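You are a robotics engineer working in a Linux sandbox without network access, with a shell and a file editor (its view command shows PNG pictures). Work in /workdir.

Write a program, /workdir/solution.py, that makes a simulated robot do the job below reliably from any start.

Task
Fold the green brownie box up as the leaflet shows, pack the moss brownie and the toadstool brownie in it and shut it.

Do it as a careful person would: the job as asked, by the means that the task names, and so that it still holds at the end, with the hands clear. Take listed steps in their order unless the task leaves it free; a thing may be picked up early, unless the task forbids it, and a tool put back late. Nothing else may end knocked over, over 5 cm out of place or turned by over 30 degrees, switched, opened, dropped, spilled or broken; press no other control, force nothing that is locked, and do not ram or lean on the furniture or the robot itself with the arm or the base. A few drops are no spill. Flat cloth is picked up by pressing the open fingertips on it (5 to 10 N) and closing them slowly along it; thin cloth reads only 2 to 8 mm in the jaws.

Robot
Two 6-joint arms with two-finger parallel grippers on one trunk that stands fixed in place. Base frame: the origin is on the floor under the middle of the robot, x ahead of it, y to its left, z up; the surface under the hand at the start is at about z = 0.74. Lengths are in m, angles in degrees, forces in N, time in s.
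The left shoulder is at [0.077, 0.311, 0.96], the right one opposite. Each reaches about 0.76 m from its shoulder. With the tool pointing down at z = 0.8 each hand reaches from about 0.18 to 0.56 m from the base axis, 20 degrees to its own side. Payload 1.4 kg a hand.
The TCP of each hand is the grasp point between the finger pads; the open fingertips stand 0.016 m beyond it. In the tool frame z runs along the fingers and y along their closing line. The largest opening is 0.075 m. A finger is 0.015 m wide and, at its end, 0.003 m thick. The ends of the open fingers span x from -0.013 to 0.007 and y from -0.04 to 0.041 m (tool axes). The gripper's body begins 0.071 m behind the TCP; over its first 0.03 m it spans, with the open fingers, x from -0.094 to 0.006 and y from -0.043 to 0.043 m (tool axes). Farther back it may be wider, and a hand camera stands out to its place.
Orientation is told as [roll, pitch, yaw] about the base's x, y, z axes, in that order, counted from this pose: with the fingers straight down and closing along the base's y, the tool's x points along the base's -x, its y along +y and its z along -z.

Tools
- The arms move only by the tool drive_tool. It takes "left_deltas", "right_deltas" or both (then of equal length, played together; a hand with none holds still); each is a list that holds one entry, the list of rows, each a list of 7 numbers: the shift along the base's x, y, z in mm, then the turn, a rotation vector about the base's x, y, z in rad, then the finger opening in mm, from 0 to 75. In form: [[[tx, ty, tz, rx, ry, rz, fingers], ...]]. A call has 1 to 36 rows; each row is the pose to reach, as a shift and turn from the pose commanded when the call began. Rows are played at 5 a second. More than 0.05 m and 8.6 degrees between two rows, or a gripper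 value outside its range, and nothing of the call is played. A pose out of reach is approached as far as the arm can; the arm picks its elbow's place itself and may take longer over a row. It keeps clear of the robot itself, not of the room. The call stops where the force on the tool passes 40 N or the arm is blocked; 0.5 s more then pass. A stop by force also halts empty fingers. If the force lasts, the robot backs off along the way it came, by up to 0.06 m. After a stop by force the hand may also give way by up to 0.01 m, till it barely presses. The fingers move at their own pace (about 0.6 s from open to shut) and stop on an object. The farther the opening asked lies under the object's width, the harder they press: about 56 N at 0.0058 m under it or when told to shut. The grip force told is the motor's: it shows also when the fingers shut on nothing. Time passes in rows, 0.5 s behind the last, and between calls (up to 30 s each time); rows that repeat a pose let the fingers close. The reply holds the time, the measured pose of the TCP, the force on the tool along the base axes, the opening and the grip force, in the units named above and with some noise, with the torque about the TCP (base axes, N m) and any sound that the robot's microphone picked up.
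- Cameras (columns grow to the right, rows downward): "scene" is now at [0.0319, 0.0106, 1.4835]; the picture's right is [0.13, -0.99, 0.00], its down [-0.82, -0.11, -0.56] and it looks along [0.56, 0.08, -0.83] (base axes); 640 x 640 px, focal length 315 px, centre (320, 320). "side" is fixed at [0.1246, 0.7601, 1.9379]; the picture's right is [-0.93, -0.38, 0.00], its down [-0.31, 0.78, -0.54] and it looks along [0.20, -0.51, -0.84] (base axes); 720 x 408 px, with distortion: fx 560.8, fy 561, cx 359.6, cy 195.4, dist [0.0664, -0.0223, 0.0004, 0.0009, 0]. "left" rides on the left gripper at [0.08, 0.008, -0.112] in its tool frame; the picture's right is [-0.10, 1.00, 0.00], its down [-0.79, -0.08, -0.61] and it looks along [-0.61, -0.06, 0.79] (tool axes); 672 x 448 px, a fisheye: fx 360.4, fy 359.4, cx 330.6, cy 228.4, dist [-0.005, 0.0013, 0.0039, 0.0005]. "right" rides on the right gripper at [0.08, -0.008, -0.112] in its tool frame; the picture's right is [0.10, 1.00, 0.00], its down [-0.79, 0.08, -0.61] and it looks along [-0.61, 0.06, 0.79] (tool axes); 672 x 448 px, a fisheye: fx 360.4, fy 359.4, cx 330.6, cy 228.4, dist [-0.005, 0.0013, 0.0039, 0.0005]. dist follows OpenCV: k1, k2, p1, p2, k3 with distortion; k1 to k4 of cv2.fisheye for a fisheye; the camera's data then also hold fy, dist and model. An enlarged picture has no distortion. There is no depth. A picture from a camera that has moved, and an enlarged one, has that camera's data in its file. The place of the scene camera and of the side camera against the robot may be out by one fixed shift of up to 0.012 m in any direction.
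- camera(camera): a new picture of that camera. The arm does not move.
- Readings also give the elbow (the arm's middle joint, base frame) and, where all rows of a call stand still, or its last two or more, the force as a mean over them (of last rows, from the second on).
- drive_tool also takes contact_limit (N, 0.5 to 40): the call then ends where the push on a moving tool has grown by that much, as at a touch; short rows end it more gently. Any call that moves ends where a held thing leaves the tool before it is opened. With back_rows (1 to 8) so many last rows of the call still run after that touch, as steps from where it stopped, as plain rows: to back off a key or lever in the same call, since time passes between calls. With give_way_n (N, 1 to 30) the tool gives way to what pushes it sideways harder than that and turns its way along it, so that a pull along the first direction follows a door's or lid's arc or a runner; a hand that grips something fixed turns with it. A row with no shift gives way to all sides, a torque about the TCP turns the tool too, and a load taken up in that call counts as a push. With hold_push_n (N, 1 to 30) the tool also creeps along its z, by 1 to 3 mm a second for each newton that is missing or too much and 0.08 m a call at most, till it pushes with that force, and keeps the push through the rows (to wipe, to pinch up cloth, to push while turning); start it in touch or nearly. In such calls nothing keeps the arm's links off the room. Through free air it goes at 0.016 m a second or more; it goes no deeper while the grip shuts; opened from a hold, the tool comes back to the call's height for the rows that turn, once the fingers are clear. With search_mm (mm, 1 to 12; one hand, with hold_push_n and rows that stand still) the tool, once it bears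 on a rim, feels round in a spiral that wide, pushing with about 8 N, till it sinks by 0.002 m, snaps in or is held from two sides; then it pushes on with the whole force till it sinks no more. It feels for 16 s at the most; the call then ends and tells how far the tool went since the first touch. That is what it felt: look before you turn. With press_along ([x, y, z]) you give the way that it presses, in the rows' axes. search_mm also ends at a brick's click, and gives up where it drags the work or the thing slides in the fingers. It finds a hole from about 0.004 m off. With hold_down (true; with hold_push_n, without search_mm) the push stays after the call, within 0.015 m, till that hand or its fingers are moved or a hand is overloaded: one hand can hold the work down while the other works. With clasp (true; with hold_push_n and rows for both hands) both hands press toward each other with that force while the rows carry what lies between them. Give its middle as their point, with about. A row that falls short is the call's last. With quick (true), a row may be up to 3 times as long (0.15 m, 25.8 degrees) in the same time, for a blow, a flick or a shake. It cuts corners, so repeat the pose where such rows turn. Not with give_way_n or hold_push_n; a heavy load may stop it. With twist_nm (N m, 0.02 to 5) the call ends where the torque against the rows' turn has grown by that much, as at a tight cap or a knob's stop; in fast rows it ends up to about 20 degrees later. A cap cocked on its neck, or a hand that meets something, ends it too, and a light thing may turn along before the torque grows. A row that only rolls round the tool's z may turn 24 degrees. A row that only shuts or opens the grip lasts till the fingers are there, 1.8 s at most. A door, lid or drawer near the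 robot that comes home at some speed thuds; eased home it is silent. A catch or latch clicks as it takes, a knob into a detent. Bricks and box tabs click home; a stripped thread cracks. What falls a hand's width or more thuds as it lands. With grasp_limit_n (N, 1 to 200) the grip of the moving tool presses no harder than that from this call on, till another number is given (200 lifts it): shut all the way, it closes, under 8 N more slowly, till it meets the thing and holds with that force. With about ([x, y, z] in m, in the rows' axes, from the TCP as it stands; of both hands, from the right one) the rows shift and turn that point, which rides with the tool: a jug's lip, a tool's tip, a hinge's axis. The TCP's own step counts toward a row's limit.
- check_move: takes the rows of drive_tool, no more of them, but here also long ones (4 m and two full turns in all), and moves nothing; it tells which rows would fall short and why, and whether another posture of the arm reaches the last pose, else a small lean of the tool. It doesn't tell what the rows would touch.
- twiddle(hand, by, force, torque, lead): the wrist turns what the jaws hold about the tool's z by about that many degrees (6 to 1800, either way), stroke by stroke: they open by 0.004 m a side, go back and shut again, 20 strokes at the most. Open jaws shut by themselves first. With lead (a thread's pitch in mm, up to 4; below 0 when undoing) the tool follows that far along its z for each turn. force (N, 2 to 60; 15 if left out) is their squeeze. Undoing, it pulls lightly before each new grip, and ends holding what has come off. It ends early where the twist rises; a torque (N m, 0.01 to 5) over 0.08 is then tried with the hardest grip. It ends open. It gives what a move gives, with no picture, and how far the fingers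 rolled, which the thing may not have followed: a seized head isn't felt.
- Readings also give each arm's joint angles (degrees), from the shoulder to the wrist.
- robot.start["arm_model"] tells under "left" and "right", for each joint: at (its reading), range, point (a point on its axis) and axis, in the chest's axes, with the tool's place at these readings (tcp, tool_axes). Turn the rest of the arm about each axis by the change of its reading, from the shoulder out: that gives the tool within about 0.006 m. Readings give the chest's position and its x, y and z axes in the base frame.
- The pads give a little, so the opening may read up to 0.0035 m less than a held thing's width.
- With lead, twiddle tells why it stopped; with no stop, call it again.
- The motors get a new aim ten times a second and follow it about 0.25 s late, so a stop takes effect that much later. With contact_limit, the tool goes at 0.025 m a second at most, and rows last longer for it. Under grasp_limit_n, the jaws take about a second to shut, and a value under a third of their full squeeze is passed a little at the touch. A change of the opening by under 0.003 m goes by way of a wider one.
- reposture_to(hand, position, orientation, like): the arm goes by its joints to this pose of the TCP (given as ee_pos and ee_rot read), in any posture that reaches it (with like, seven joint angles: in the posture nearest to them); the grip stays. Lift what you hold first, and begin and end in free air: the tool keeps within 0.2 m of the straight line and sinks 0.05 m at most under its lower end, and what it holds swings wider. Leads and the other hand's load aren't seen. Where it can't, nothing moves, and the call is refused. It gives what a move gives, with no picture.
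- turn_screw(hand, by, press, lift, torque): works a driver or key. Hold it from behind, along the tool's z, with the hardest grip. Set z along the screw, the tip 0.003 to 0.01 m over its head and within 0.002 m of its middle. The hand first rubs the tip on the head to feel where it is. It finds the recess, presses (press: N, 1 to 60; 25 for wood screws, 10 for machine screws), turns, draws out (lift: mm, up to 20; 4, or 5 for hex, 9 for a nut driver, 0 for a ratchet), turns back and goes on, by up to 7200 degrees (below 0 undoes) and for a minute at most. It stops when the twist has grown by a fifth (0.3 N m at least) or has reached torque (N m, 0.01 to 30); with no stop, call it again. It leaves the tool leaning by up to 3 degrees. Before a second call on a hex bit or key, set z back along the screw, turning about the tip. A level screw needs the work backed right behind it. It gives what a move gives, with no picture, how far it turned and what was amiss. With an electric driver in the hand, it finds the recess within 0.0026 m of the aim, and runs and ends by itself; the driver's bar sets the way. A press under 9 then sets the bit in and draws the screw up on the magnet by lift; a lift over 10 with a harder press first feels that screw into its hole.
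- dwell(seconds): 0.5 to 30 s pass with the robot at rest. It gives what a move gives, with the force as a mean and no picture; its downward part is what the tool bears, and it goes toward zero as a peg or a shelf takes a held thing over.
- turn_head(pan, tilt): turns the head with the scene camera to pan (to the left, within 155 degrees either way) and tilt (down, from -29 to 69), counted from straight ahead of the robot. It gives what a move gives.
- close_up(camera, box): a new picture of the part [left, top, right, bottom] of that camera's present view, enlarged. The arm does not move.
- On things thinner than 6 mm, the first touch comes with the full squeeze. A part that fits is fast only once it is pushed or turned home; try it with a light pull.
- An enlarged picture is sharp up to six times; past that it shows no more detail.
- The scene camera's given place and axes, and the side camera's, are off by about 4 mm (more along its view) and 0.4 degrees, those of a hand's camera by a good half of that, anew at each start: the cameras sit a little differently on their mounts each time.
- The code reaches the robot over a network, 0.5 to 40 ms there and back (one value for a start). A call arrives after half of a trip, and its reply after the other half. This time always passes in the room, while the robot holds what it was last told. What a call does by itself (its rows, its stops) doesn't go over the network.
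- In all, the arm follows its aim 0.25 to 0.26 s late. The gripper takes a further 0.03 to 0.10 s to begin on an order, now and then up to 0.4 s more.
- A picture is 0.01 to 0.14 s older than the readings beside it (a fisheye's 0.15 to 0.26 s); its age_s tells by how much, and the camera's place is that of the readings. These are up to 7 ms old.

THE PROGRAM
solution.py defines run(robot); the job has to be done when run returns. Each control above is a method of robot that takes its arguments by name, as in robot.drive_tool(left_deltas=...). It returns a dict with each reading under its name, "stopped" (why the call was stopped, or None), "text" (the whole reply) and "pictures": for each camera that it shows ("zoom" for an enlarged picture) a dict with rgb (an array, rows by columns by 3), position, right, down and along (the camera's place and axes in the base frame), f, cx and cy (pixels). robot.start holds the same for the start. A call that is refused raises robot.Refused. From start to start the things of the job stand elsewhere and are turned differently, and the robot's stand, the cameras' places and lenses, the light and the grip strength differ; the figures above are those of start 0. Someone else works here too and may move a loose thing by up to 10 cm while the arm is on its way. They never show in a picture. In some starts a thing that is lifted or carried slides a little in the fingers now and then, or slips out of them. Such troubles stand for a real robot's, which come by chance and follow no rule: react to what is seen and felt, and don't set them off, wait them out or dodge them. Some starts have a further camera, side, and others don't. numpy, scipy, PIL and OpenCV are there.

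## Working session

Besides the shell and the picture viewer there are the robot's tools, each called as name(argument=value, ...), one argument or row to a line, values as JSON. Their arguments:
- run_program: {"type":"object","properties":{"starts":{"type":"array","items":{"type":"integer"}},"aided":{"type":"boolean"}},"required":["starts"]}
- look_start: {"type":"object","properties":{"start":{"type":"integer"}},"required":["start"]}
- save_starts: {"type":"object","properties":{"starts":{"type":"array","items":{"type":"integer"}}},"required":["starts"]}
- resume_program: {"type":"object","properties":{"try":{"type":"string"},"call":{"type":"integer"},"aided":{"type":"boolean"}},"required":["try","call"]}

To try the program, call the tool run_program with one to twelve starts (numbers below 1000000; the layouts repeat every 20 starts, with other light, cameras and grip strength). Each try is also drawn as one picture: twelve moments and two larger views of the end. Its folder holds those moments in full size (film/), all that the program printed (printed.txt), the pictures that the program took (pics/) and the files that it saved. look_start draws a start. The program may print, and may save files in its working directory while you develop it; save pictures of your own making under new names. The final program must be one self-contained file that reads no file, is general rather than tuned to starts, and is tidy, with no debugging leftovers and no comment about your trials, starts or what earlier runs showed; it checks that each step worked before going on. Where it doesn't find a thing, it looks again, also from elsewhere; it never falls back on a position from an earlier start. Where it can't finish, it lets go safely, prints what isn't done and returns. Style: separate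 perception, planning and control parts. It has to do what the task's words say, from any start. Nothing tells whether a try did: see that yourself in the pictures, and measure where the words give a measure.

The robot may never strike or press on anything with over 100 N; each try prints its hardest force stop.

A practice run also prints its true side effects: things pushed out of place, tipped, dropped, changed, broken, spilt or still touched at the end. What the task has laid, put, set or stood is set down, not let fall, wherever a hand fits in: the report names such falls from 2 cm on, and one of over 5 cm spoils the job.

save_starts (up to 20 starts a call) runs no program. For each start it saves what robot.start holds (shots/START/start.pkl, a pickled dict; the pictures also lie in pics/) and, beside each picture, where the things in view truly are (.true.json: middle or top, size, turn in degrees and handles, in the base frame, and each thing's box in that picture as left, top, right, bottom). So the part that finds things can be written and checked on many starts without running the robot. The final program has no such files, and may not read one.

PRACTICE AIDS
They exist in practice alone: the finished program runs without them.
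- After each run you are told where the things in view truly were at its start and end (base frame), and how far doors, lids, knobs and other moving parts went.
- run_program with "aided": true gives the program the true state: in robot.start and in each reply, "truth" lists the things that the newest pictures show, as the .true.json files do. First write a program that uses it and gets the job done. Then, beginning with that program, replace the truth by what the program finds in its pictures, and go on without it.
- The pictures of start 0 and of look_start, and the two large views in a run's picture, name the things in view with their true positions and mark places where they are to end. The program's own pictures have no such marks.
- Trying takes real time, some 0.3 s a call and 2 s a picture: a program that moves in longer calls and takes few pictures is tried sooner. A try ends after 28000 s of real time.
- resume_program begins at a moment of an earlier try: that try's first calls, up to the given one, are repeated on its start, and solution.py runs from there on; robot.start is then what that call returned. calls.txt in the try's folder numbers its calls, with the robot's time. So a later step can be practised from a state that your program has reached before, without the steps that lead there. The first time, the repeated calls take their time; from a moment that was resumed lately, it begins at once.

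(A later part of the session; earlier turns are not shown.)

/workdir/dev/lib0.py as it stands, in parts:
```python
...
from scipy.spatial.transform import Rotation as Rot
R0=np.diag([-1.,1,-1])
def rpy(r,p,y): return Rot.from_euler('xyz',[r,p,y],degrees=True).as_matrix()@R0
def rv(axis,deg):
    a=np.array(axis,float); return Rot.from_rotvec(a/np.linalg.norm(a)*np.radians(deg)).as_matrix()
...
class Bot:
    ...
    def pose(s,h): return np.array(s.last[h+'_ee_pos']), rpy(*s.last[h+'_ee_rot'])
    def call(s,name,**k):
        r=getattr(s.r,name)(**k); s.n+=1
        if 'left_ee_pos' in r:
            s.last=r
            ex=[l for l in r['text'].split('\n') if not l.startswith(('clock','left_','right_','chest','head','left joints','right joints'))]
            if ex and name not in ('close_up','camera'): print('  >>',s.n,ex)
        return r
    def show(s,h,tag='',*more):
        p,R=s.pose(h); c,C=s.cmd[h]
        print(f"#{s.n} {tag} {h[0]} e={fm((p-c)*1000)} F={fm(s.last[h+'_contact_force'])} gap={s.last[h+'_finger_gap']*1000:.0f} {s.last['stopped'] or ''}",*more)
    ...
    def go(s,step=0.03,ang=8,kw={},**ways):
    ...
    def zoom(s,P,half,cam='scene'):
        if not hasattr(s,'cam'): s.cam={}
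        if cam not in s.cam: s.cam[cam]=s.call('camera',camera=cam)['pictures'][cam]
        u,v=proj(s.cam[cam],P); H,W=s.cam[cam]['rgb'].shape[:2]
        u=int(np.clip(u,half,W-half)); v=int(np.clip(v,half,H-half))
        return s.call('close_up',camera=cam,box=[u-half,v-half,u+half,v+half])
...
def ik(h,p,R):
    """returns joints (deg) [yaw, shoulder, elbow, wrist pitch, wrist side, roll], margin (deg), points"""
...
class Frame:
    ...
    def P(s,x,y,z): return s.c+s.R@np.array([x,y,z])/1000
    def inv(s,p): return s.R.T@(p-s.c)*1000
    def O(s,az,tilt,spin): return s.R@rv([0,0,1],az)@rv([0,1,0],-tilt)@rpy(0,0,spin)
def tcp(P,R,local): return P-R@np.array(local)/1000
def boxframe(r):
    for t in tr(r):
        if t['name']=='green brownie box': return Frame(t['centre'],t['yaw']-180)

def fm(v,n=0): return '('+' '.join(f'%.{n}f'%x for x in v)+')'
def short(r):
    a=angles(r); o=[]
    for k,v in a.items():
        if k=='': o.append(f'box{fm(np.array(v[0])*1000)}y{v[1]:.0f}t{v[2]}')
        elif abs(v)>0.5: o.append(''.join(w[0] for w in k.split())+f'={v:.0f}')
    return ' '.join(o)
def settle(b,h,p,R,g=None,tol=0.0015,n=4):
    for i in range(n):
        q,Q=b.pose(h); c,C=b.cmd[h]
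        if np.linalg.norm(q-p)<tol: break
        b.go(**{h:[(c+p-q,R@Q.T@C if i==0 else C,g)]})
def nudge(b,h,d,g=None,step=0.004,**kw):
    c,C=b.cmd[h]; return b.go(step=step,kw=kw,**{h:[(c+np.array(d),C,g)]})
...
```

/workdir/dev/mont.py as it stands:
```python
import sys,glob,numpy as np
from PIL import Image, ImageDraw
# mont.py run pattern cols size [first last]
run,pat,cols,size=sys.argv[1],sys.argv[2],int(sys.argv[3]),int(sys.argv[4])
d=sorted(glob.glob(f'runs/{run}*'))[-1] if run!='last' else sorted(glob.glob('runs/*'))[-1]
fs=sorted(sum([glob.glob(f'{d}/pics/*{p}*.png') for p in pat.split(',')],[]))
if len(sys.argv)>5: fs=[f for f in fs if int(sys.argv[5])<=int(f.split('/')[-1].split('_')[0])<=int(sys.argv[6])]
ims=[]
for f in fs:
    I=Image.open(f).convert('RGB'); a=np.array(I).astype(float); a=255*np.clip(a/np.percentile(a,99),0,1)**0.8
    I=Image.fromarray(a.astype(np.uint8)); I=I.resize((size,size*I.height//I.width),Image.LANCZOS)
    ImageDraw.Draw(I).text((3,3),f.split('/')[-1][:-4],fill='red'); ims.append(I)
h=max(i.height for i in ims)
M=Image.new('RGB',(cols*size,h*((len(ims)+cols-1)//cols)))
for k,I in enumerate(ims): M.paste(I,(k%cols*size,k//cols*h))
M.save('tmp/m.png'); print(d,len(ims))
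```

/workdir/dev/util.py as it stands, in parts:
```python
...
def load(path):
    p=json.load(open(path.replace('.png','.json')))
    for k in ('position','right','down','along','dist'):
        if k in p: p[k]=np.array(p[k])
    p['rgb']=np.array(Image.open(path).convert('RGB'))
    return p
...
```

run_program(
  starts=[13],
  aided=true,
)

```text
start 13: the program crashed; ended at 23 s after 26 calls; force stops 0; side effects: bake box right side is still touched; picture: runs/009_start13/film.png
truly, at the start (base frame, m): green brownie box middle [0.447, -0.144, 0.741], turned 179.0 degrees; moss brownie middle [0.452, 0.139, 0.758], turned -88.0 degrees; green brownie box inside top [0.447, -0.145, 0.743], turned 179.0 degrees; toadstool brownie middle [0.572, 0.142, 0.758], turned -88.0 degrees; green brownie box right side middle [0.344, -0.141, 0.741], turned to -0.0 degrees (shut 90.0, open 0.0); green brownie box right back ear middle [0.342, -0.239, 0.741], turned to 0.0 degrees (shut 90.0, open 0.0); green brownie box back wall middle [0.445, -0.247, 0.741], turned to -0.0 degrees (shut 90.0, open 0.0); cottage door middle [0.458, 0.422, 0.775], turned -90.0 degrees; wafer ridge roll middle [0.348, 0.37, 0.76], turned 0.0 degrees; green brownie box right front ear middle [0.347, -0.043, 0.741], turned to -0.0 degrees (shut 90.0, open 0.0); marble wafer board middle [0.348, 0.37, 0.748], turned -90.0 degrees; green brownie box right lid wing middle [0.352, -0.346, 0.741], turned to 0.0 degrees (shut 90.0, open 0.0); forked fir half middle [0.508, 0.412, 0.788], turned -90.0 degrees; green brownie box front wall middle [0.45, -0.04, 0.741], turned to -0.0 degrees (shut 90.0, open 0.0); green brownie box lid middle [0.442, -0.345, 0.741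], turned to -0.0 degrees (shut 90.0, open 0.0); green brownie box left side middle [0.55, -0.146, 0.741], turned to -0.0 degrees (shut 90.0, open 0.0)
truly, at the end (base frame, m): green brownie box middle [0.451, -0.145, 0.741], turned 178.0 degrees; moss brownie middle [0.452, 0.139, 0.758], turned -88.0 degrees; green brownie box inside top [0.451, -0.146, 0.743], turned 178.0 degrees; toadstool brownie middle [0.572, 0.142, 0.758], turned -88.0 degrees; green brownie box right side middle [0.348, -0.142, 0.741], turned to -0.0 degrees (shut 90.0, open 0.0); green brownie box right back ear middle [0.345, -0.239, 0.742], turned to 0.0 degrees (shut 90.0, open 0.0); green brownie box right front ear middle [0.351, -0.044, 0.742], turned to 0.0 degrees (shut 90.0, open 0.0); green brownie box back wall middle [0.448, -0.248, 0.741], turned to 0.0 degrees (shut 90.0, open 0.0); green brownie box front wall middle [0.454, -0.041, 0.741], turned to 0.0 degrees (shut 90.0, open 0.0); green brownie box wall top middle [0.455, -0.007, 0.742], turned to -0.0 degrees (shut 90.0, open 0.0); green brownie box left side middle [0.554, -0.148, 0.741], turned to -0.0 degrees (shut 90.0, open 0.0); green brownie box inner wall middle [0.456, 0.028, 0.742], turned to -0.0 degrees (shut 90.0, open 0.0); green brownie box right lid wing middle [0.355, -0.347, 0.742], turned to 0.0 degrees (shut 90.0, open 0.0); green brownie box left back ear middle [0.551, -0.245, 0.742], turned to 0.0 degrees (shut 90.0, open 0.0); green brownie box left front ear middle [0.557, -0.05, 0.742], turned to 0.0 degrees (shut 90.0, open 0.0); green brownie box lid middle [0.445, -0.346, 0.741], turned to -0.0 degrees (shut 90.0, open 0.0)
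truly, parts that move: green brownie box right side turns from 90 (shut) to 0 (open) degrees: -0 at the start, -0 to -0 on the way, -0 at the end; green brownie box right back ear turns from 90 (shut) to 0 (open) degrees: 0 at the start, 0 to 0 on the way, 0 at the end; green brownie box back wall turns from 90 (shut) to 0 (open) degrees: -0 at the start, -0 to -0 on the way, 0 at the end; green brownie box right front ear turns from 90 (shut) to 0 (open) degrees: -0 at the start, -0 to -0 on the way, 0 at the end; green brownie box right lid wing turns from 90 (shut) to 0 (open) degrees: 0 at the start, 0 to 0 on the way, 0 at the end; green brownie box front wall turns from 90 (shut) to 0 (open) degrees: -0 at the start, -0 to -0 on the way, 0 at the end; green brownie box lid turns from 90 (shut) to 0 (open) degrees: -0 at the start, -0 to -0 on the way, -0 at the end; green brownie box left side turns from 90 (shut) to 0 (open) degrees: -0 at the start, -0 to -0 on the way, -0 at the end
#8 above r e=(-1 0 -0) F=(5 2 -2) gap=75  (-67.3 -0.9 11.0) (-142.3 -1.0 11.0) g 0.1 box(447 -144 741)y179t0
#11 down r e=(0 0 0) F=(0 -1 3) gap=75  (-63.8 1.7 4.7) (-138.8 1.5 3.7) g 0.0 box(447 -144 741)y179t0
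#14 shut r e=(-1 -1 -1) F=(-2 -1 2) gap=0  (-65.3 0.9 3.6) (-140.3 0.6 2.8) g 0.0 box(451 -145 742)y178t0
#17 0 r e=(-2 -2 -1) F=(-6 -2 3) gap=0  (-103.0 -1.0 3.1) (-103.4 -1.0 3.1) g 0.0 box(451 -145 741)y178t0
#19 1 r e=(-3 -3 -1) F=(-7 -3 4) gap=0  (-103.3 -1.3 3.5) (-103.7 -1.3 3.6) g 0.1 box(451 -145 741)y178t0
#21 2 r e=(-2 -2 0) F=(-7 -2 4) gap=0  (-103.2 -1.1 4.1) (-103.5 -1.1 4.3) g 0.0 box(451 -145 741)y178t0
#23 3 r e=(-2 -2 1) F=(-8 -3 2) gap=0  (-102.9 -1.2 5.0) (-103.2 -1.2 5.2) g 0.1 box(451 -145 741)y178t0
#25 4 r e=(-2 -2 2) F=(-8 -4 3) gap=0  (-102.7 -0.8 5.9) (-103.0 -0.8 6.2) g 0.1 box(451 -145 741)y178t0
  >> 26 ['right hand out of reach, approached as far as the arm can: row 3 (row 3: joint 4 at its end (1 is at the shoulder); short by 0.003 m and 4.0 degrees)']
Traceback (most recent call last):
  File "solution.py", line 135, in run
    b.go(ang=2,right=[(tcp(piv,Q,tin),Q,0)])
    ~~~~^^^^^^^^^^^^^^^^^^^^^^^^^^^^^^^^^^^^
  File "solution.py", line 49, in go
    if 'out of reach' in r['text'] and s.strict: raise SystemError('short')
                                                 ^^^^^^^^^^^^^^^^^^^^^^^^^^
SystemError: short
```

```bash
cd /workdir; python3 dev/mont.py last right 2 560 1 99
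```

```text
runs/009_start13 3
```

View /workdir/tmp/m.png

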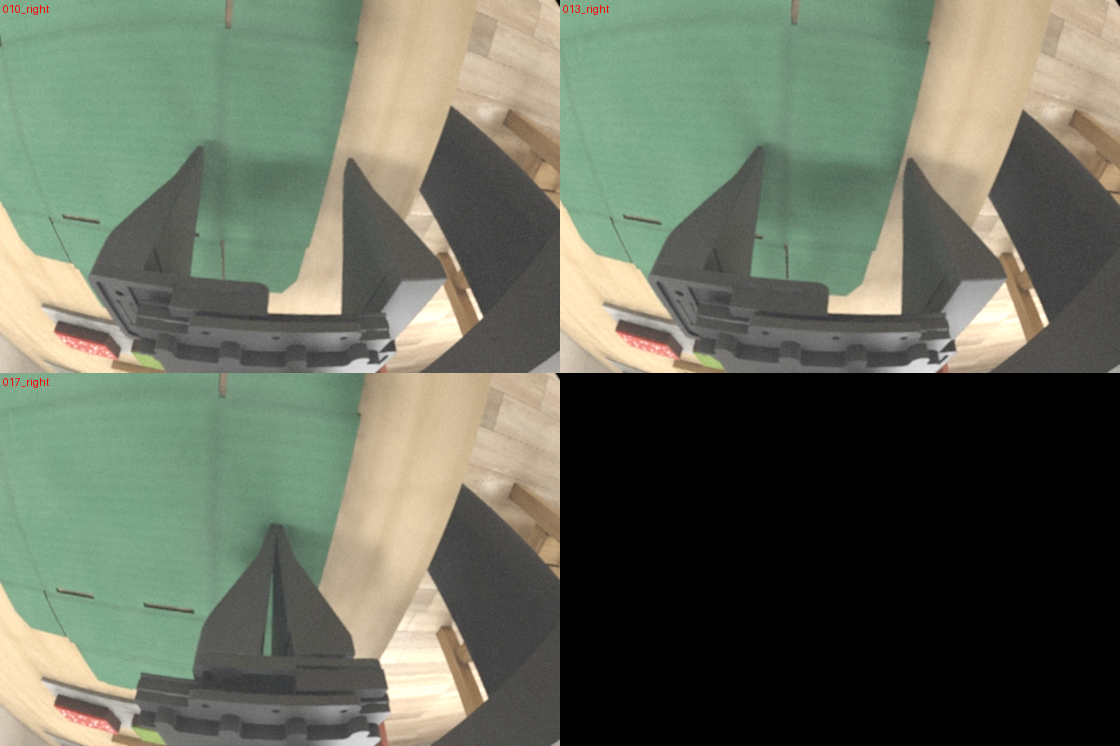

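```bash
cd /workdir; cat > dev/e3.py <<'EOF'
def run(robot):
    b=Bot(robot); F=boxframe(robot.start); b.strict=False
    b.call('turn_head',pan=-10,tilt=69)
    def look(tag,h='right'):
        p,R=b.pose(h); g=b.last['right_finger_gap']*500
        r=b.zoom(F.P(-60,0,30),60,'side')
        b.show(h,tag,fm(F.inv(p+R@np.array([0,s*g,16])/1000),1),fm(F.inv(p+R@np.array([0,-s*g,16])/1000),1),'g',b.last[h+'_grip_force'],short(r))
    RR=F.O(0,5,90)
    s=np.sign((F.R.T@RR[:,1])[0])
    tin=[0,s*37.5,16]; tout=[0,-s*37.5,16]
    b.go(right=[(tcp(F.P(-141,0,120),RR,tout),RR,75),(tcp(F.P(-141,0,25),RR,tout),RR,75)])
    settle(b,'right',tcp(F.P(-142,0,12),RR,tout),RR,tol=.001); look('above')
    for k in range(3):
        nudge(b,'right',[0,0,-.009]); look('down')
    b.call('camera',camera='right')
    c,C=b.cmd['right']
    b.go(kw=dict(grasp_limit_n=6),right=[(c,C,60)]*6); look('shut')
    b.call('camera',camera='right')
    p,R=b.pose('right'); g=b.last['right_finger_gap']*1000
    tin=[0,s*g/2,16]; tout=[0,-s*g/2,16]
    for k in range(5):
        c,C=b.cmd['right']; piv=c+C@np.array(tin)/1000
        Q=rv(F.R[:,1],8)@C
        b.go(ang=2,right=[(tcp(piv,Q,tin),Q,60)])
        look(k)
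    b.call('camera',camera='right')
    c,C=b.cmd['right']
    b.go(right=[(c,C,75)]*3); look('open')
    nudge(b,'right',[0,0,.08],step=.02); look('up')
    b.call('dwell',seconds=10); look('wait')
    b.call('camera',camera='right')
EOF
cat dev/lib0.py dev/e3.py > solution.py
```

```text
(no output)
```

run_program(
  starts=[13],
  aided=true,
)

```text
start 13: the program ran to its end; ended at 33 s after 33 calls; force stops 0; side effects: none; picture: runs/010_start13/film.png
truly, at the start (base frame, m): green brownie box middle [0.447, -0.144, 0.741], turned 179.0 degrees; moss brownie middle [0.452, 0.139, 0.758], turned -88.0 degrees; green brownie box inside top [0.447, -0.145, 0.743], turned 179.0 degrees; toadstool brownie middle [0.572, 0.142, 0.758], turned -88.0 degrees; green brownie box right side middle [0.344, -0.141, 0.741], turned to -0.0 degrees (shut 90.0, open 0.0); green brownie box right back ear middle [0.342, -0.239, 0.741], turned to 0.0 degrees (shut 90.0, open 0.0); green brownie box back wall middle [0.445, -0.247, 0.741], turned to -0.0 degrees (shut 90.0, open 0.0); cottage door middle [0.458, 0.422, 0.775], turned -90.0 degrees; wafer ridge roll middle [0.348, 0.37, 0.76], turned 0.0 degrees; green brownie box right front ear middle [0.347, -0.043, 0.741], turned to -0.0 degrees (shut 90.0, open 0.0); marble wafer board middle [0.348, 0.37, 0.748], turned -90.0 degrees; green brownie box right lid wing middle [0.352, -0.346, 0.741], turned to 0.0 degrees (shut 90.0, open 0.0); forked fir half middle [0.508, 0.412, 0.788], turned -90.0 degrees; green brownie box front wall middle [0.45, -0.04, 0.741], turned to -0.0 degrees (shut 90.0, open 0.0); green brownie box lid middle [0.442, -0.345, 0.741], turned to -0.0 degrees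 (shut 90.0, open 0.0); green brownie box left side middle [0.55, -0.146, 0.741], turned to -0.0 degrees (shut 90.0, open 0.0)
truly, at the end (base frame, m): green brownie box middle [0.451, -0.144, 0.742], turned 178.0 degrees; moss brownie middle [0.452, 0.139, 0.758], turned -88.0 degrees; green brownie box inside top [0.451, -0.146, 0.743], turned 178.0 degrees; toadstool brownie middle [0.572, 0.142, 0.758], turned -88.0 degrees; green brownie box right side middle [0.348, -0.141, 0.742], turned to 0.1 degrees (shut 90.0, open 0.0); green brownie box right front ear middle [0.352, -0.043, 0.742], turned to 0.1 degrees (shut 90.0, open 0.0); green brownie box right back ear middle [0.345, -0.238, 0.742], turned to 0.1 degrees (shut 90.0, open 0.0); green brownie box front wall middle [0.455, -0.041, 0.742], turned to 0.0 degrees (shut 90.0, open 0.0); green brownie box back wall middle [0.448, -0.247, 0.742], turned to -0.0 degrees (shut 90.0, open 0.0); green brownie box wall top middle [0.456, -0.006, 0.742], turned to -0.0 degrees (shut 90.0, open 0.0); green brownie box inner wall middle [0.457, 0.029, 0.742], turned to -0.0 degrees (shut 90.0, open 0.0); green brownie box left side middle [0.554, -0.148, 0.742], turned to -0.0 degrees (shut 90.0, open 0.0); green brownie box right lid wing middle [0.354, -0.346, 0.742], turned to 0.0 degrees (shut 90.0, open 0.0); green brownie box left front ear middle [0.557, -0.05, 0.742], turned to 0.0 degrees (shut 90.0, open 0.0); green brownie box left back ear middle [0.551, -0.245, 0.742], turned to 0.0 degrees (shut 90.0, open 0.0); green brownie box lid middle [0.444, -0.345, 0.741], turned to 0.0 degrees (shut 90.0, open 0.0)
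truly, parts that move: green brownie box right side turns from 90 (shut) to 0 (open) degrees: -0 at the start, -0.1 to 0.1 on the way, 0.1 at the end; green brownie box right back ear turns from 90 (shut) to 0 (open) degrees: 0 at the start, 0 to 0.1 on the way, 0.1 at the end; green brownie box back wall turns from 90 (shut) to 0 (open) degrees: -0 at the start, -0 to -0 on the way, -0 at the end; green brownie box right front ear turns from 90 (shut) to 0 (open) degrees: -0 at the start, -0 to 0.2 on the way, 0.1 at the end; green brownie box right lid wing turns from 90 (shut) to 0 (open) degrees: 0 at the start, 0 to 0 on the way, 0 at the end; green brownie box front wall turns from 90 (shut) to 0 (open) degrees: -0 at the start, -0 to -0 on the way, 0 at the end; green brownie box lid turns from 90 (shut) to 0 (open) degrees: -0 at the start, -0.1 to -0 on the way, 0 at the end; green brownie box left side turns from 90 (shut) to 0 (open) degrees: -0 at the start, -0 to -0 on the way, -0 at the end
#5 above r e=(-2 -2 5) F=(1 -1 2) gap=75  (-66.6 -0.3 18.0) (-141.5 -0.2 11.5) g 0.2 box(447 -144 741)y179t0
#7 down r e=(2 2 6) F=(1 0 3) gap=75  (-62.1 4.0 10.8) (-136.9 3.8 3.0) g 0.0 box(447 -144 741)y179t0
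#9 down r e=(3 2 15) F=(-0 -1 9) gap=75  (-61.8 4.4 10.1) (-136.6 4.3 2.1) g 0.1 box(447 -144 741)y179t0
#11 down r e=(2 2 23) F=(-5 -2 17) gap=75  (-62.2 4.1 9.3) (-136.5 3.8 1.3) g 0.1 box(447 -144 742)y179t0
#14 shut r e=(-2 1 19) F=(-1 1 16) gap=60  (-74.2 3.5 4.6) (-133.9 2.9 -0.7) g 0.2 box(450 -144 742)y178t0
#17 0 r e=(-2 2 16) F=(-8 -2 10) gap=60  (-73.9 3.9 1.8) (-133.5 3.5 2.8) g 0.0 box(450 -144 741)y178t0
#19 1 r e=(-2 2 16) F=(-7 -2 9) gap=60  (-74.0 3.8 1.7) (-132.8 3.6 11.1) g 0.0 box(450 -144 741)y178t0
#21 2 r e=(-3 2 17) F=(-7 -1 8) gap=60  (-74.4 3.6 2.5) (-131.3 3.5 20.3) g 0.0 box(450 -144 741)y178t0
#23 3 r e=(-3 2 18) F=(-7 -3 7) gap=60  (-74.9 3.2 3.4) (-128.7 3.2 29.1) g 0.2 box(450 -144 741)y178t0
#25 4 r e=(-2 1 18) F=(-8 -2 6) gap=60  (-74.3 3.0 4.1) (-124.0 3.2 37.0) g 0.1 box(450 -144 741)y178t0
#28 open r e=(-8 1 24) F=(0 0 2) gap=75  (-74.0 2.6 4.7) (-135.3 3.4 47.5) g 0.1 box(450 -144 741)y178t0
  >> 29 ['right hand out of reach, approached as far as the arm can: row 4 (row 4: joint 4 at its end (1 is at the shoulder); short by 0.01 m and 0.0 degrees)']
#30 up r e=(0 0 0) F=(0 0 -3) gap=75  (-71.3 2.9 38.9) (-133.1 2.5 81.8) g 0.1 box(451 -144 742)y178t0
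#32 wait r e=(0 -1 1) F=(-1 0 -2) gap=75  (-71.1 2.3 39.9) (-133.0 2.1 82.8) g 0.0 box(451 -144 742)y178t0
```

```bash
cd /workdir; python3 dev/mont.py last right 2 560 1 99
```

```text
runs/010_start13 4
```

View /workdir/tmp/m.png

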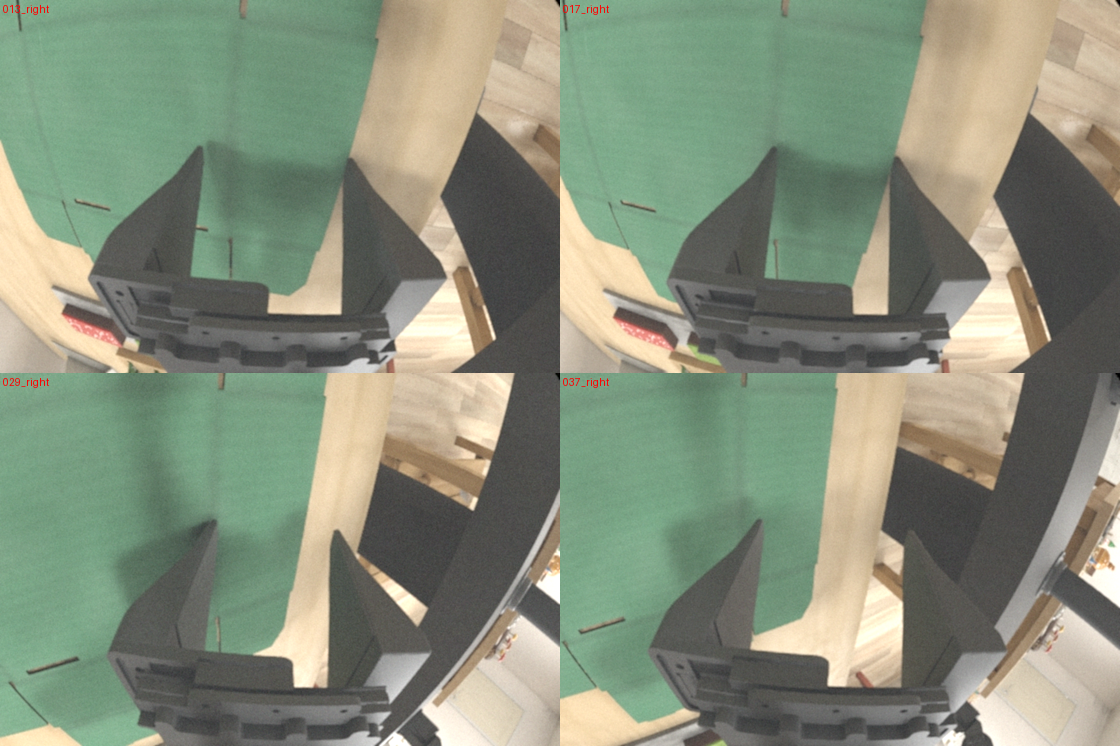

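```bash
cd /workdir
python3 - <<'EOF'
s=open('dev/lib0.py').read()
s=s.replace("            if 'out of reach' in r['text'] and s.strict","""            for h in rows:
                LOG.append(dict(h=h,n=s.n,c=s.cmd[h],m=s.pose(h),F=r[h+'_contact_force'],M=r[h+'_moment'],q=r[h+'_joint angles']))
            if 'out of reach' in r['text'] and s.strict""")
s=s.replace("R0=np.diag","LOG=[]\nR0=np.diag")
open('dev/lib0.py','w').write(s)
EOF
cat > dev/e4.py <<'EOF'
import pickle
def run(robot):
    b=Bot(robot); F=boxframe(robot.start); b.strict=False
    rng=np.random.default_rng(0)
    PL,PR=np.array([.38,.2,.9]),np.array([.36,-.17,.86]); RL,RR=rpy(0,0,-20),rpy(0,0,60)
    b.go(left=[(PL,RL,75)],right=[(PR,RR,75)])
    for k in range(36):
        if k%4==0: d=rng.normal(size=3); d/=np.linalg.norm(d); w=rng.normal(size=3)
        st=[.003,.003,.006,.012][k%4]
        Q=rv(w,st*200); PL=PL+d*st; PR=PR+d*st; RL=Q@RL; RR=Q@RR
        b.go(left=[(PL,RL,75)],right=[(PR,RR,75)])
        if k%6==5: b.go(left=[(PL,RL,75)]*5,right=[(PR,RR,75)]*5)
    def look(tag,h='right',pic=True):
        p,R=b.pose(h); g=b.last['right_finger_gap']*500
        r=b.zoom(F.P(-60,0,30),60,'side') if pic else {}
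        b.show(h,tag,fm(F.inv(p+R@np.array([0,s*g,16])/1000),1),fm(F.inv(p+R@np.array([0,-s*g,16])/1000),1),'My',b.last[h+'_moment'][1],'g',b.last[h+'_grip_force'],short(r))
    RR=F.O(0,3,90)
    s=np.sign((F.R.T@RR[:,1])[0])
    tin=[0,s*37.5,16]; tout=[0,-s*37.5,16]
    b.go(right=[(tcp(F.P(-141,0,60),RR,tout),RR,75),(tcp(F.P(-141,0,25),RR,tout),RR,75)])
    for z in (16,10,6): settle(b,'right',tcp(F.P(-141,0,z),RR,tout),RR,tol=.001,n=1)
    look('above',pic=False)
    nudge(b,'right',[0,0,-.022]); look('down',pic=False)
    for k in range(9):
        c,C=b.cmd['right']; piv=c+C[:,2]*.016; Q=rv(F.R[:,1],1)@C
        b.go(right=[(tcp(piv,Q,[0,0,16]),Q,75)]); look(k,pic=False)
        p,R=b.pose('right'); M=np.array(b.last['right_moment'])-np.cross(R[:,2]*.016,b.last['right_contact_force'])
        if M@F.R[:,1]<-0.1: break
    b.call('camera',camera='right')
    c,C=b.cmd['right']
    b.go(kw=dict(grasp_limit_n=6),right=[(c,C,60)]*6); look('shut')
    b.call('camera',camera='right')
    p,R=b.pose('right'); g=b.last['right_finger_gap']*1000
    tin=[0,s*g/2,16]
    for k in range(4):
        c,C=b.cmd['right']; piv=c+C@np.array(tin)/1000
        Q=rv(F.R[:,1],8)@C
        b.go(ang=2,right=[(tcp(piv,Q,tin),Q,60)])
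        look(k)
    b.call('camera',camera='right')
    c,C=b.cmd['right']
    b.go(right=[(c,C,75)]*3); look('open')
    b.call('dwell',seconds=10); look('wait')
    b.call('camera',camera='right')
    pickle.dump(LOG,open('log.pkl','wb'))
EOF
cat dev/lib0.py dev/e4.py > solution.py
```

```text
(no output)
```

run_program(
  starts=[13],
  aided=true,
)

```text
start 13: the program ran to its end; ended at 72 s after 70 calls; force stops 0; side effects: bake box is still touched; picture: runs/011_start13/film.png
truly, at the start (base frame, m): green brownie box middle [0.447, -0.144, 0.741], turned 179.0 degrees; moss brownie middle [0.452, 0.139, 0.758], turned -88.0 degrees; green brownie box inside top [0.447, -0.145, 0.743], turned 179.0 degrees; toadstool brownie middle [0.572, 0.142, 0.758], turned -88.0 degrees; green brownie box right side middle [0.344, -0.141, 0.741], turned to -0.0 degrees (shut 90.0, open 0.0); green brownie box right back ear middle [0.342, -0.239, 0.741], turned to 0.0 degrees (shut 90.0, open 0.0); green brownie box back wall middle [0.445, -0.247, 0.741], turned to -0.0 degrees (shut 90.0, open 0.0); cottage door middle [0.458, 0.422, 0.775], turned -90.0 degrees; wafer ridge roll middle [0.348, 0.37, 0.76], turned 0.0 degrees; green brownie box right front ear middle [0.347, -0.043, 0.741], turned to -0.0 degrees (shut 90.0, open 0.0); marble wafer board middle [0.348, 0.37, 0.748], turned -90.0 degrees; green brownie box right lid wing middle [0.352, -0.346, 0.741], turned to 0.0 degrees (shut 90.0, open 0.0); forked fir half middle [0.508, 0.412, 0.788], turned -90.0 degrees; green brownie box front wall middle [0.45, -0.04, 0.741], turned to -0.0 degrees (shut 90.0, open 0.0); green brownie box lid middle [0.442, -0.345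, 0.741], turned to -0.0 degrees (shut 90.0, open 0.0); green brownie box left side middle [0.55, -0.146, 0.741], turned to -0.0 degrees (shut 90.0, open 0.0)
truly, at the end (base frame, m): green brownie box middle [0.445, -0.143, 0.741], turned 179.0 degrees; moss brownie middle [0.452, 0.139, 0.758], turned -88.0 degrees; green brownie box inside top [0.445, -0.144, 0.743], turned 179.0 degrees; toadstool brownie middle [0.572, 0.142, 0.758], turned -88.0 degrees; green brownie box right side middle [0.341, -0.141, 0.742], turned to 0.1 degrees (shut 90.0, open 0.0); green brownie box right back ear middle [0.34, -0.238, 0.742], turned to 0.1 degrees (shut 90.0, open 0.0); green brownie box right front ear middle [0.344, -0.043, 0.742], turned to 0.0 degrees (shut 90.0, open 0.0); green brownie box back wall middle [0.442, -0.246, 0.742], turned to 0.0 degrees (shut 90.0, open 0.0); green brownie box front wall middle [0.447, -0.039, 0.742], turned to 0.0 degrees (shut 90.0, open 0.0); cottage fence middle [0.458, 0.325, 0.771], turned -90.0 degrees; green brownie box wall top middle [0.447, -0.005, 0.742], turned to -0.0 degrees (shut 90.0, open 0.0); forked fir half middle [0.508, 0.308, 0.788], turned -90.0 degrees; green brownie box left side middle [0.548, -0.145, 0.742], turned to -0.0 degrees (shut 90.0, open 0.0); green brownie box inner wall middle [0.448, 0.03, 0.742], turned to -0.0 degrees (shut 90.0, open 0.0); wafer ridge roll middle [0.348, 0.37, 0.76], turned 0.0 degrees; pointed fir half middle [0.558, 0.308, 0.792], turned -90.0 degrees
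truly, parts that move: green brownie box right side turns from 90 (shut) to 0 (open) degrees: -0 at the start, -0 to 8.4 on the way, 0.1 at the end; green brownie box right back ear turns from 90 (shut) to 0 (open) degrees: 0 at the start, 0 to 0.1 on the way, 0.1 at the end; green brownie box back wall turns from 90 (shut) to 0 (open) degrees: -0 at the start, -0 to -0 on the way, 0 at the end; green brownie box right front ear turns from 90 (shut) to 0 (open) degrees: -0 at the start, -0 to -0 on the way, 0 at the end; green brownie box right lid wing turns from 90 (shut) to 0 (open) degrees: 0 at the start, 0 to 0 on the way, 0 at the end; green brownie box front wall turns from 90 (shut) to 0 (open) degrees: -0 at the start, -0 to -0 on the way, 0 at the end; green brownie box lid turns from 90 (shut) to 0 (open) degrees: -0 at the start, -0 to -0 on the way, -0 at the end; green brownie box left side turns from 90 (shut) to 0 (open) degrees: -0 at the start, -0 to -0 on the way, -0 at the end
#47 above r e=(4 -1 7) F=(-1 -1 3) gap=75  (-66.1 0.7 7.9) (-141.2 0.2 4.1) My 0.0 g 0.0 
#48 down r e=(3 -1 24) F=(-3 -3 18) gap=75  (-67.0 0.0 2.4) (-142.1 -0.5 -1.0) My 0.59 g 0.0 
#49 0 r e=(3 -1 23) F=(-4 -2 18) gap=75  (-66.9 -0.2 1.6) (-142.1 -0.6 -0.9) My 0.57 g 0.1 
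#50 1 r e=(3 -2 23) F=(-5 -3 17) gap=75  (-66.7 -0.8 0.9) (-141.9 -1.1 -1.1) My 0.22 g 0.1 
#51 2 r e=(4 -2 23) F=(-8 -3 15) gap=74  (-66.7 -1.2 0.7) (-141.1 -1.5 -0.6) My -0.59 g 0.0 
#55 shut r e=(5 -2 23) F=(-7 -2 15) gap=70  (-67.2 -1.0 0.6) (-136.8 -1.4 -1.0) My -0.48 g 7.5 box(447 -144 741)y179t0
#58 0 r e=(6 -2 23) F=(-6 -2 13) gap=70  (-66.6 -1.3 1.2) (-135.8 -1.8 8.2) My -0.67 g 5.7 box(447 -144 741)y179t0 rs=8
#60 1 r e=(7 -2 23) F=(-5 -2 11) gap=61  (-69.6 -1.1 1.8) (-128.5 -1.4 17.0) My -0.38 g 0.0 box(445 -143 741)y179t0
#62 2 r e=(6 -2 23) F=(-4 -2 10) gap=60  (-70.7 -1.3 3.0) (-125.8 -1.3 25.8) My -0.35 g 0.0 box(445 -143 741)y179t0
#64 3 r e=(6 -2 24) F=(-5 -1 10) gap=60  (-70.7 -1.1 3.7) (-122.0 -1.0 34.0) My -0.4 g 0.0 box(445 -143 741)y179t0
#67 open r e=(1 -1 28) F=(-3 -0 10) gap=74  (-70.3 -0.8 3.6) (-133.2 -0.5 43.4) My -0.42 g 0.1 box(445 -143 741)y179t0
#69 wait r e=(1 -1 28) F=(-2 -1 10) gap=74  (-70.3 -0.8 3.7) (-133.2 -0.5 43.5) My -0.39 g 0.1 box(445 -143 741)y179t0
```

```bash
cd /workdir
python3 -c "
import sys,pickle; sys.path.insert(0,'dev')
from lib0 import *
L=pickle.load(open('runs/011_start13/log.pkl','rb'))
for h in ('right','left'):
    prev=None
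    for e in [e for e in L if e['h']==h][:22 if h=='right' else 12]:
        qc=ik(h,*e['c'])[0]; qm=ik(h,*e['m'])[0]
        print(e['n'],'dcmd',fm(qc-prev,1) if prev is not None else '',' err',fm(qc-qm,1),fm(e['F']))
        prev=qc
    E=np.array([ik(h,*e['c'])[0]-ik(h,*e['m'])[0] for e in L if e['h']==h and e['n']<44])
    print(fm(E.min(0),2),fm(E.max(0),2))
"
```

```text
1 dcmd   err (0.4 1.3 0.0 -0.4 -0.6 0.6) (0 -0 3)
2 dcmd (-0.0 -0.6 0.2 -0.0 -0.1 0.4)  err (0.4 0.7 0.2 -0.5 -0.7 0.8) (0 0 2)
3 dcmd (-0.0 -0.6 0.2 -0.0 -0.1 0.4)  err (0.4 0.1 0.4 -0.5 -0.8 0.7) (4 1 1)
4 dcmd (-0.1 -1.3 0.3 -0.0 -0.3 0.7)  err (0.3 -1.2 0.8 -0.6 -0.7 1.0) (6 3 -0)
5 dcmd (-0.1 -2.5 0.6 -0.0 -0.5 1.5)  err (0.2 -1.2 0.7 -0.5 -0.9 0.8) (5 3 -1)
6 dcmd (0.4 0.7 -0.6 -0.1 -0.6 -0.3)  err (0.5 -0.5 0.1 -0.6 -1.2 0.2) (3 1 -0)
7 dcmd (0.3 0.7 -0.6 -0.1 -0.6 -0.3)  err (0.5 0.1 -0.4 -0.7 -1.0 -0.1) (-2 -2 -1)
8 dcmd (0.0 0.0 0.0 0.0 0.0 0.0)  err (0.4 0.1 -0.4 -0.7 -0.7 -0.0) (-2 -1 -0)
9 dcmd (0.7 1.4 -1.2 -0.1 -1.2 -0.6)  err (0.5 1.1 -0.8 -0.8 -1.3 -0.6) (-5 -5 -0)
10 dcmd (1.3 2.8 -2.6 -0.1 -2.5 -1.1)  err (0.4 1.4 -1.5 -0.7 -1.5 -1.0) (-6 -4 -1)
11 dcmd (0.4 -0.4 1.0 -0.6 -0.6 -0.6)  err (0.3 1.0 -0.5 -1.1 -1.0 -0.9) (-4 -2 0)
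12 dcmd (0.4 -0.3 1.0 -0.6 -0.6 -0.6)  err (0.1 0.7 0.4 -0.9 -0.9 -0.8) (2 0 2)
13 dcmd (0.8 -0.7 1.9 -1.1 -1.2 -1.2)  err (0.2 0.1 0.7 -1.2 -1.1 -0.7) (3 2 2)
14 dcmd (1.7 -1.1 3.5 -2.1 -2.4 -2.4)  err (0.2 -1.0 0.5 -1.3 -1.5 -1.1) (4 4 -0)
15 dcmd (0.0 0.0 0.0 0.0 -0.0 0.0)  err (0.2 -0.9 0.6 -1.0 -1.0 -0.7) (4 3 1)
16 dcmd (0.2 0.0 -0.1 -0.4 0.3 -0.0)  err (0.2 -0.9 0.4 -1.1 -0.7 -0.5) (3 1 -2)
17 dcmd (0.1 0.0 -0.1 -0.5 0.3 -0.0)  err (0.3 -0.9 0.3 -0.9 -0.3 -0.4) (3 1 -0)
18 dcmd (0.3 0.1 -0.2 -0.9 0.6 -0.1)  err (0.6 -0.8 0.2 -1.4 0.2 -0.6) (1 0 -1)
19 dcmd (0.6 0.2 -0.3 -1.9 1.2 -0.2)  err (0.5 -0.6 -0.1 -1.1 0.4 -0.6) (2 1 -1)
20 dcmd (0.1 0.7 -0.4 -0.2 -0.6 0.1)  err (0.3 0.1 -0.5 -0.9 -0.1 -0.6) (2 1 -0)
21 dcmd (0.1 0.7 -0.4 -0.2 -0.6 0.1)  err (0.4 0.7 -1.0 -0.8 -0.6 -0.5) (-3 -3 -0)
22 dcmd (0.0 0.0 0.0 -0.0 -0.0 0.0)  err (0.4 0.7 -0.9 -0.8 -0.6 -0.5) (-2 -2 1)
(-0.20 -1.59 -1.50 -1.45 -1.50 -1.08) (0.57 1.46 1.03 1.31 0.92 1.04)
1 dcmd   err (0.1 1.6 -2.0 -0.2 0.2 0.9) (-6 2 -2)
2 dcmd (-0.1 -0.4 -0.2 0.1 0.2 0.5)  err (0.1 1.2 -1.8 -0.0 0.3 0.4) (-6 2 -2)
3 dcmd (-0.1 -0.4 -0.2 0.1 0.2 0.5)  err (0.0 0.9 -1.5 0.0 0.5 0.4) (-6 2 -2)
4 dcmd (-0.3 -0.8 -0.4 0.3 0.5 0.9)  err (-0.2 0.2 -1.9 0.4 0.9 0.8) (-3 2 -3)
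5 dcmd (-0.5 -1.4 -0.9 0.6 1.1 1.8)  err (-0.3 -1.3 -1.7 0.8 0.9 1.0) (-1 1 -4)
6 dcmd (0.5 -0.0 0.2 -0.7 -0.5 -0.5)  err (-0.0 -1.3 -1.4 0.2 0.4 0.4) (-0 -1 -3)
7 dcmd (0.5 -0.0 0.2 -0.7 -0.5 -0.5)  err (0.3 -1.2 -1.2 -0.3 0.0 -0.1) (-2 -0 -3)
8 dcmd (0.0 0.0 0.0 0.0 -0.0 -0.0)  err (0.4 -1.1 -1.3 -0.3 0.0 -0.1) (-2 1 -4)
9 dcmd (1.1 0.0 0.4 -1.3 -1.0 -1.0)  err (0.4 -1.2 -0.7 -1.1 -0.8 -0.9) (-1 -0 -3)
10 dcmd (2.1 0.2 0.7 -2.5 -2.0 -1.9)  err (0.2 -1.0 -0.0 -1.2 -1.4 -0.9) (2 -1 0)
11 dcmd (0.0 -0.9 1.6 -1.1 -0.4 -0.2)  err (0.2 -1.9 1.4 -1.1 -1.0 -0.6) (9 -2 1)
12 dcmd (0.0 -0.9 1.5 -1.1 -0.4 -0.2)  err (0.2 -1.9 1.3 -1.3 -0.9 -0.7) (8 -3 1)
(-0.80 -1.89 -2.00 -1.80 -1.38 -0.97) (0.54 1.58 1.42 1.35 1.40 1.54)
```

```bash
cd /workdir; cat > dev/core.py <<'EOF'
import numpy as np
from scipy.spatial.transform import Rotation

HANDS = ("left", "right")
TOOL_DOWN = np.diag([-1.0, 1.0, -1.0])
UP = np.array([0.0, 0.0, 1.0])


def turn(axis, degrees):
    axis = np.asarray(axis, float)
    return Rotation.from_rotvec(axis / np.linalg.norm(axis) * np.radians(degrees)).as_matrix()


def rotvec(R):
    return Rotation.from_matrix(R).as_rotvec()


def pose(R=np.eye(3), p=(0, 0, 0)):
    T = np.eye(4)
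    T[:3, :3], T[:3, 3] = R, p
    return T


def shift(x, y, z):
    return pose(p=(x, y, z))


def inv(T):
    return pose(T[:3, :3].T, -T[:3, :3].T @ T[:3, 3])


def apply(T, points):
    return np.asarray(points, float) @ T[:3, :3].T + T[:3, 3]


def about(point, axis, degrees):
    R = turn(axis, degrees)
    return pose(R, np.asarray(point, float) - R @ np.asarray(point, float))


def blend(A, B, s):
    w = rotvec(B[:3, :3] @ A[:3, :3].T)
    return pose(Rotation.from_rotvec(w * s).as_matrix() @ A[:3, :3], A[:3, 3] + (B[:3, 3] - A[:3, 3]) * s)


def apart(A, B):
    return np.linalg.norm(A[:3, 3] - B[:3, 3]), np.degrees(np.linalg.norm(rotvec(B[:3, :3] @ A[:3, :3].T)))


SHOULDER = {"left": np.array([60.0, 300.0, 960.0]), "right": np.array([60.0, -300.0, 960.0])}
UPPER_ARM, FOREARM, FOREARM_BEND, WRIST_LINK = 264.0, 252.2, np.arctan2(60, 245), 74.0
WRIST_IN_TOOL = np.array([-44.0, 0.0, -166.3])


def inverse_kinematics(hand, T):
    X, Z = T[:3, 0], T[:3, 2]
    W = apply(T, WRIST_IN_TOOL) - SHOULDER[hand]
    yaw = np.arctan2(W[1], W[0])
    out, side = np.array([np.cos(yaw), np.sin(yaw), 0]), np.array([-np.sin(yaw), np.cos(yaw), 0])
    pitch = np.arctan2(-Z @ out, -Z[2])
    r, z = W @ out - 20 + WRIST_LINK * np.sin(pitch), W[2] + WRIST_LINK * np.cos(pitch)
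    span = np.hypot(r, z)
    cosine = (UPPER_ARM ** 2 + span ** 2 - FOREARM ** 2) / (2 * UPPER_ARM * span)
    lift = np.arctan2(r, z) - np.arccos(np.clip(cosine, -1, 1))
    fore = np.arctan2(UPPER_ARM * np.cos(lift) - z, r - UPPER_ARM * np.sin(lift)) + FOREARM_BEND
    rest = np.sin(pitch) * UP - np.cos(pitch) * out
    roll = np.arctan2(np.cross(rest, X) @ -Z, rest @ X)
    return np.degrees([yaw, lift, fore - lift + np.pi / 2, pitch - fore + np.pi / 2,
                       np.arcsin(np.clip(Z @ side, -1, 1)), roll])


def arm_chain(hand, q):
    """TCP pose, a point on each joint's axis, and these axes."""
    yaw, lift, elbow, bend = np.radians(q[:4])
    out, side = np.array([np.cos(yaw), np.sin(yaw), 0]), np.array([-np.sin(yaw), np.cos(yaw), 0])
    fore = lift + elbow - np.pi / 2
    pitch = fore + bend - np.pi / 2
    S = SHOULDER[hand] + 20 * out
    E = S + UPPER_ARM * (np.sin(lift) * out + np.cos(lift) * UP)
    J = E + FOREARM * (np.cos(fore - FOREARM_BEND) * out - np.sin(fore - FOREARM_BEND) * UP)
    link, normal = -np.sin(pitch) * out - np.cos(pitch) * UP, np.cos(pitch) * out - np.sin(pitch) * UP
    W = J + WRIST_LINK * link
    Z = turn(normal, q[4]) @ link
    X = turn(-Z, q[5]) @ -normal
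    R = np.column_stack([X, np.cross(Z, X), Z])
    return (pose(R, W - R @ WRIST_IN_TOOL), np.array([SHOULDER[hand], S, E, J, W, W]),
            np.array([UP, side, side, side, normal, -Z]))


def joint_margin(q):
    return min(q[1] + 88, 118 - q[1], q[2] - 20, 175 - q[2], 88 - abs(q[3]), 88 - abs(q[4]), 118 - abs(q[5]))


def joint_torques(hand, q, force, point):
    _, pivots, axes = arm_chain(hand, q)
    return np.cross(axes, point - pivots) @ force / 1000
EOF
python3 -c "
import sys,pickle; sys.path.insert(0,'dev')
from core import *
from lib0 import fm
L=pickle.load(open('runs/011_start13/log.pkl','rb'))
for h in HANDS:
    E=[];Tq=[]
    for e in [e for e in L if e['h']==h]:
        C=pose(e['c'][1],e['c'][0]*1000); M=pose(e['m'][1],e['m'][0]*1000)
        qc=inverse_kinematics(h,C); qm=inverse_kinematics(h,M)
        T,pv,ax=arm_chain(h,qm); assert max(apart(T,M))<1e-3,apart(T,M)
        E.append(qc-qm); Tq.append(-(joint_torques(h,qm,np.array(e['F']),M[:3,3])+ax@np.array(e['M'])))
    E=np.array(E);Tq=np.array(Tq)
    for j in range(6):
        k,c=np.polyfit(E[:,j],Tq[:,j],1); print(h,j,'K Nm/deg %.3f = %.0f Nm/rad, c=%.2f res %.2f range %.1f'%(k,k*57.3,c,np.std(Tq[:,j]-k*E[:,j]-c),np.ptp(E[:,j])))
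"
```

```text
left 0 K Nm/deg 0.560 = 32 Nm/rad, c=0.05 res 0.20 range 1.3
left 1 K Nm/deg -0.410 = -24 Nm/rad, c=-0.27 res 0.72 range 3.5
left 2 K Nm/deg 1.743 = 100 Nm/rad, c=0.47 res 0.83 range 3.4
left 3 K Nm/deg -1.084 = -62 Nm/rad, c=-0.01 res 1.08 range 3.1
left 4 K Nm/deg -0.053 = -3 Nm/rad, c=0.04 res 0.13 range 2.8
left 5 K Nm/deg 0.118 = 7 Nm/rad, c=-0.02 res 0.04 range 2.5
right 0 K Nm/deg 0.620 = 36 Nm/rad, c=-0.05 res 0.30 range 1.4
right 1 K Nm/deg 0.601 = 34 Nm/rad, c=0.12 res 1.07 range 5.4
right 2 K Nm/deg 1.929 = 111 Nm/rad, c=-0.08 res 0.80 range 2.8
right 3 K Nm/deg 0.083 = 5 Nm/rad, c=-0.30 res 1.22 range 5.6
right 4 K Nm/deg 0.069 = 4 Nm/rad, c=0.07 res 0.14 range 4.9
right 5 K Nm/deg 0.155 = 9 Nm/rad, c=0.01 res 0.14 range 2.7
```

```bash
cd /workdir; python3 -c "
import sys,pickle; sys.path.insert(0,'dev')
from core import *
from lib0 import fm
L=pickle.load(open('runs/011_start13/log.pkl','rb'))
for mode in ('full','pos','fullM'):
  for h in HANDS:
    A=[];y=[]
    for e in [e for e in L if e['h']==h]:
        C=pose(e['c'][1],e['c'][0]*1000); M=pose(e['m'][1],e['m'][0]*1000)
        qc=inverse_kinematics(h,C); qm=inverse_kinematics(h,M)
        T,pv,ax=arm_chain(h,qm)
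        Jv=np.cross(ax,M[:3,3]-pv)/1000
        G=np.linalg.pinv(Jv) if mode=='pos' else np.linalg.inv(np.hstack([Jv,ax]))[(slice(0,3) if mode=='full' else slice(3,6))]
        A.append(-G*np.radians(qc-qm)); y.append(e['M'] if mode=='fullM' else e['F'])
    A=np.vstack(A);y=np.concatenate(y); k=np.linalg.lstsq(A,y,rcond=None)[0]
    print(mode,h,fm(k,1),np.std(A@k-y).round(3),np.std(y).round(2))
"
```

```text
full left (40.5 44.6 34.3 1.9 13.6 1.6) 1.169 3.7
full right (36.1 55.5 31.7 21.8 4.3 7.9) 1.243 4.55
pos left (48.9 25.7 149.3 -2.5 -5.8 6.3) 1.788 3.7
pos right (60.2 48.2 188.4 34.1 20.2 204.4) 1.81 4.55
fullM left (-3.7 0.2 -0.2 2.8 3.3 4.6) 0.035 0.07
fullM right (8.4 7.3 -3.9 3.2 3.0 4.9) 0.106 0.14
```

```bash
cd /workdir; python3 -c "
import sys,pickle; sys.path.insert(0,'dev')
from core import *
from lib0 import fm
from scipy.optimize import least_squares
L=pickle.load(open('runs/011_start13/log.pkl','rb'))
D=[]
for e in L:
    h=e['h'];C=pose(e['c'][1],e['c'][0]*1000); M=pose(e['m'][1],e['m'][0]*1000)
    qc=inverse_kinematics(h,C); qm=inverse_kinematics(h,M)
    T,pv,ax=arm_chain(h,qm)
    D.append((np.hstack([np.cross(ax,M[:3,3]-pv)/1000,ax]),np.radians(qc-qm),np.r_[e['F'],e['M']]))
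def res(x):
    r=[]
    for J,e,w in D:
        W=np.diag(np.r_[1,1,1,x[8],x[8],x[8]]**2)
        p=-np.linalg.solve(J.T@W@J+np.diag([x[6]**2]*3+[x[7]**2]*3),J.T@W@(x[:6]*e))
        r.append((p-w)*[1,1,1,20,20,20])
    return np.concatenate(r)
s=least_squares(res,[80,80,80,20,10,10,.02,.1,1]); print(fm(s.x,3),s.fun.reshape(-1,6).std(0).round(2))
"
```

```text
(16.294 39.033 24.151 12.786 7.281 9.534 -0.000 0.209 0.088) [2.42 1.47 3.24 1.26 3.2  1.17]
```

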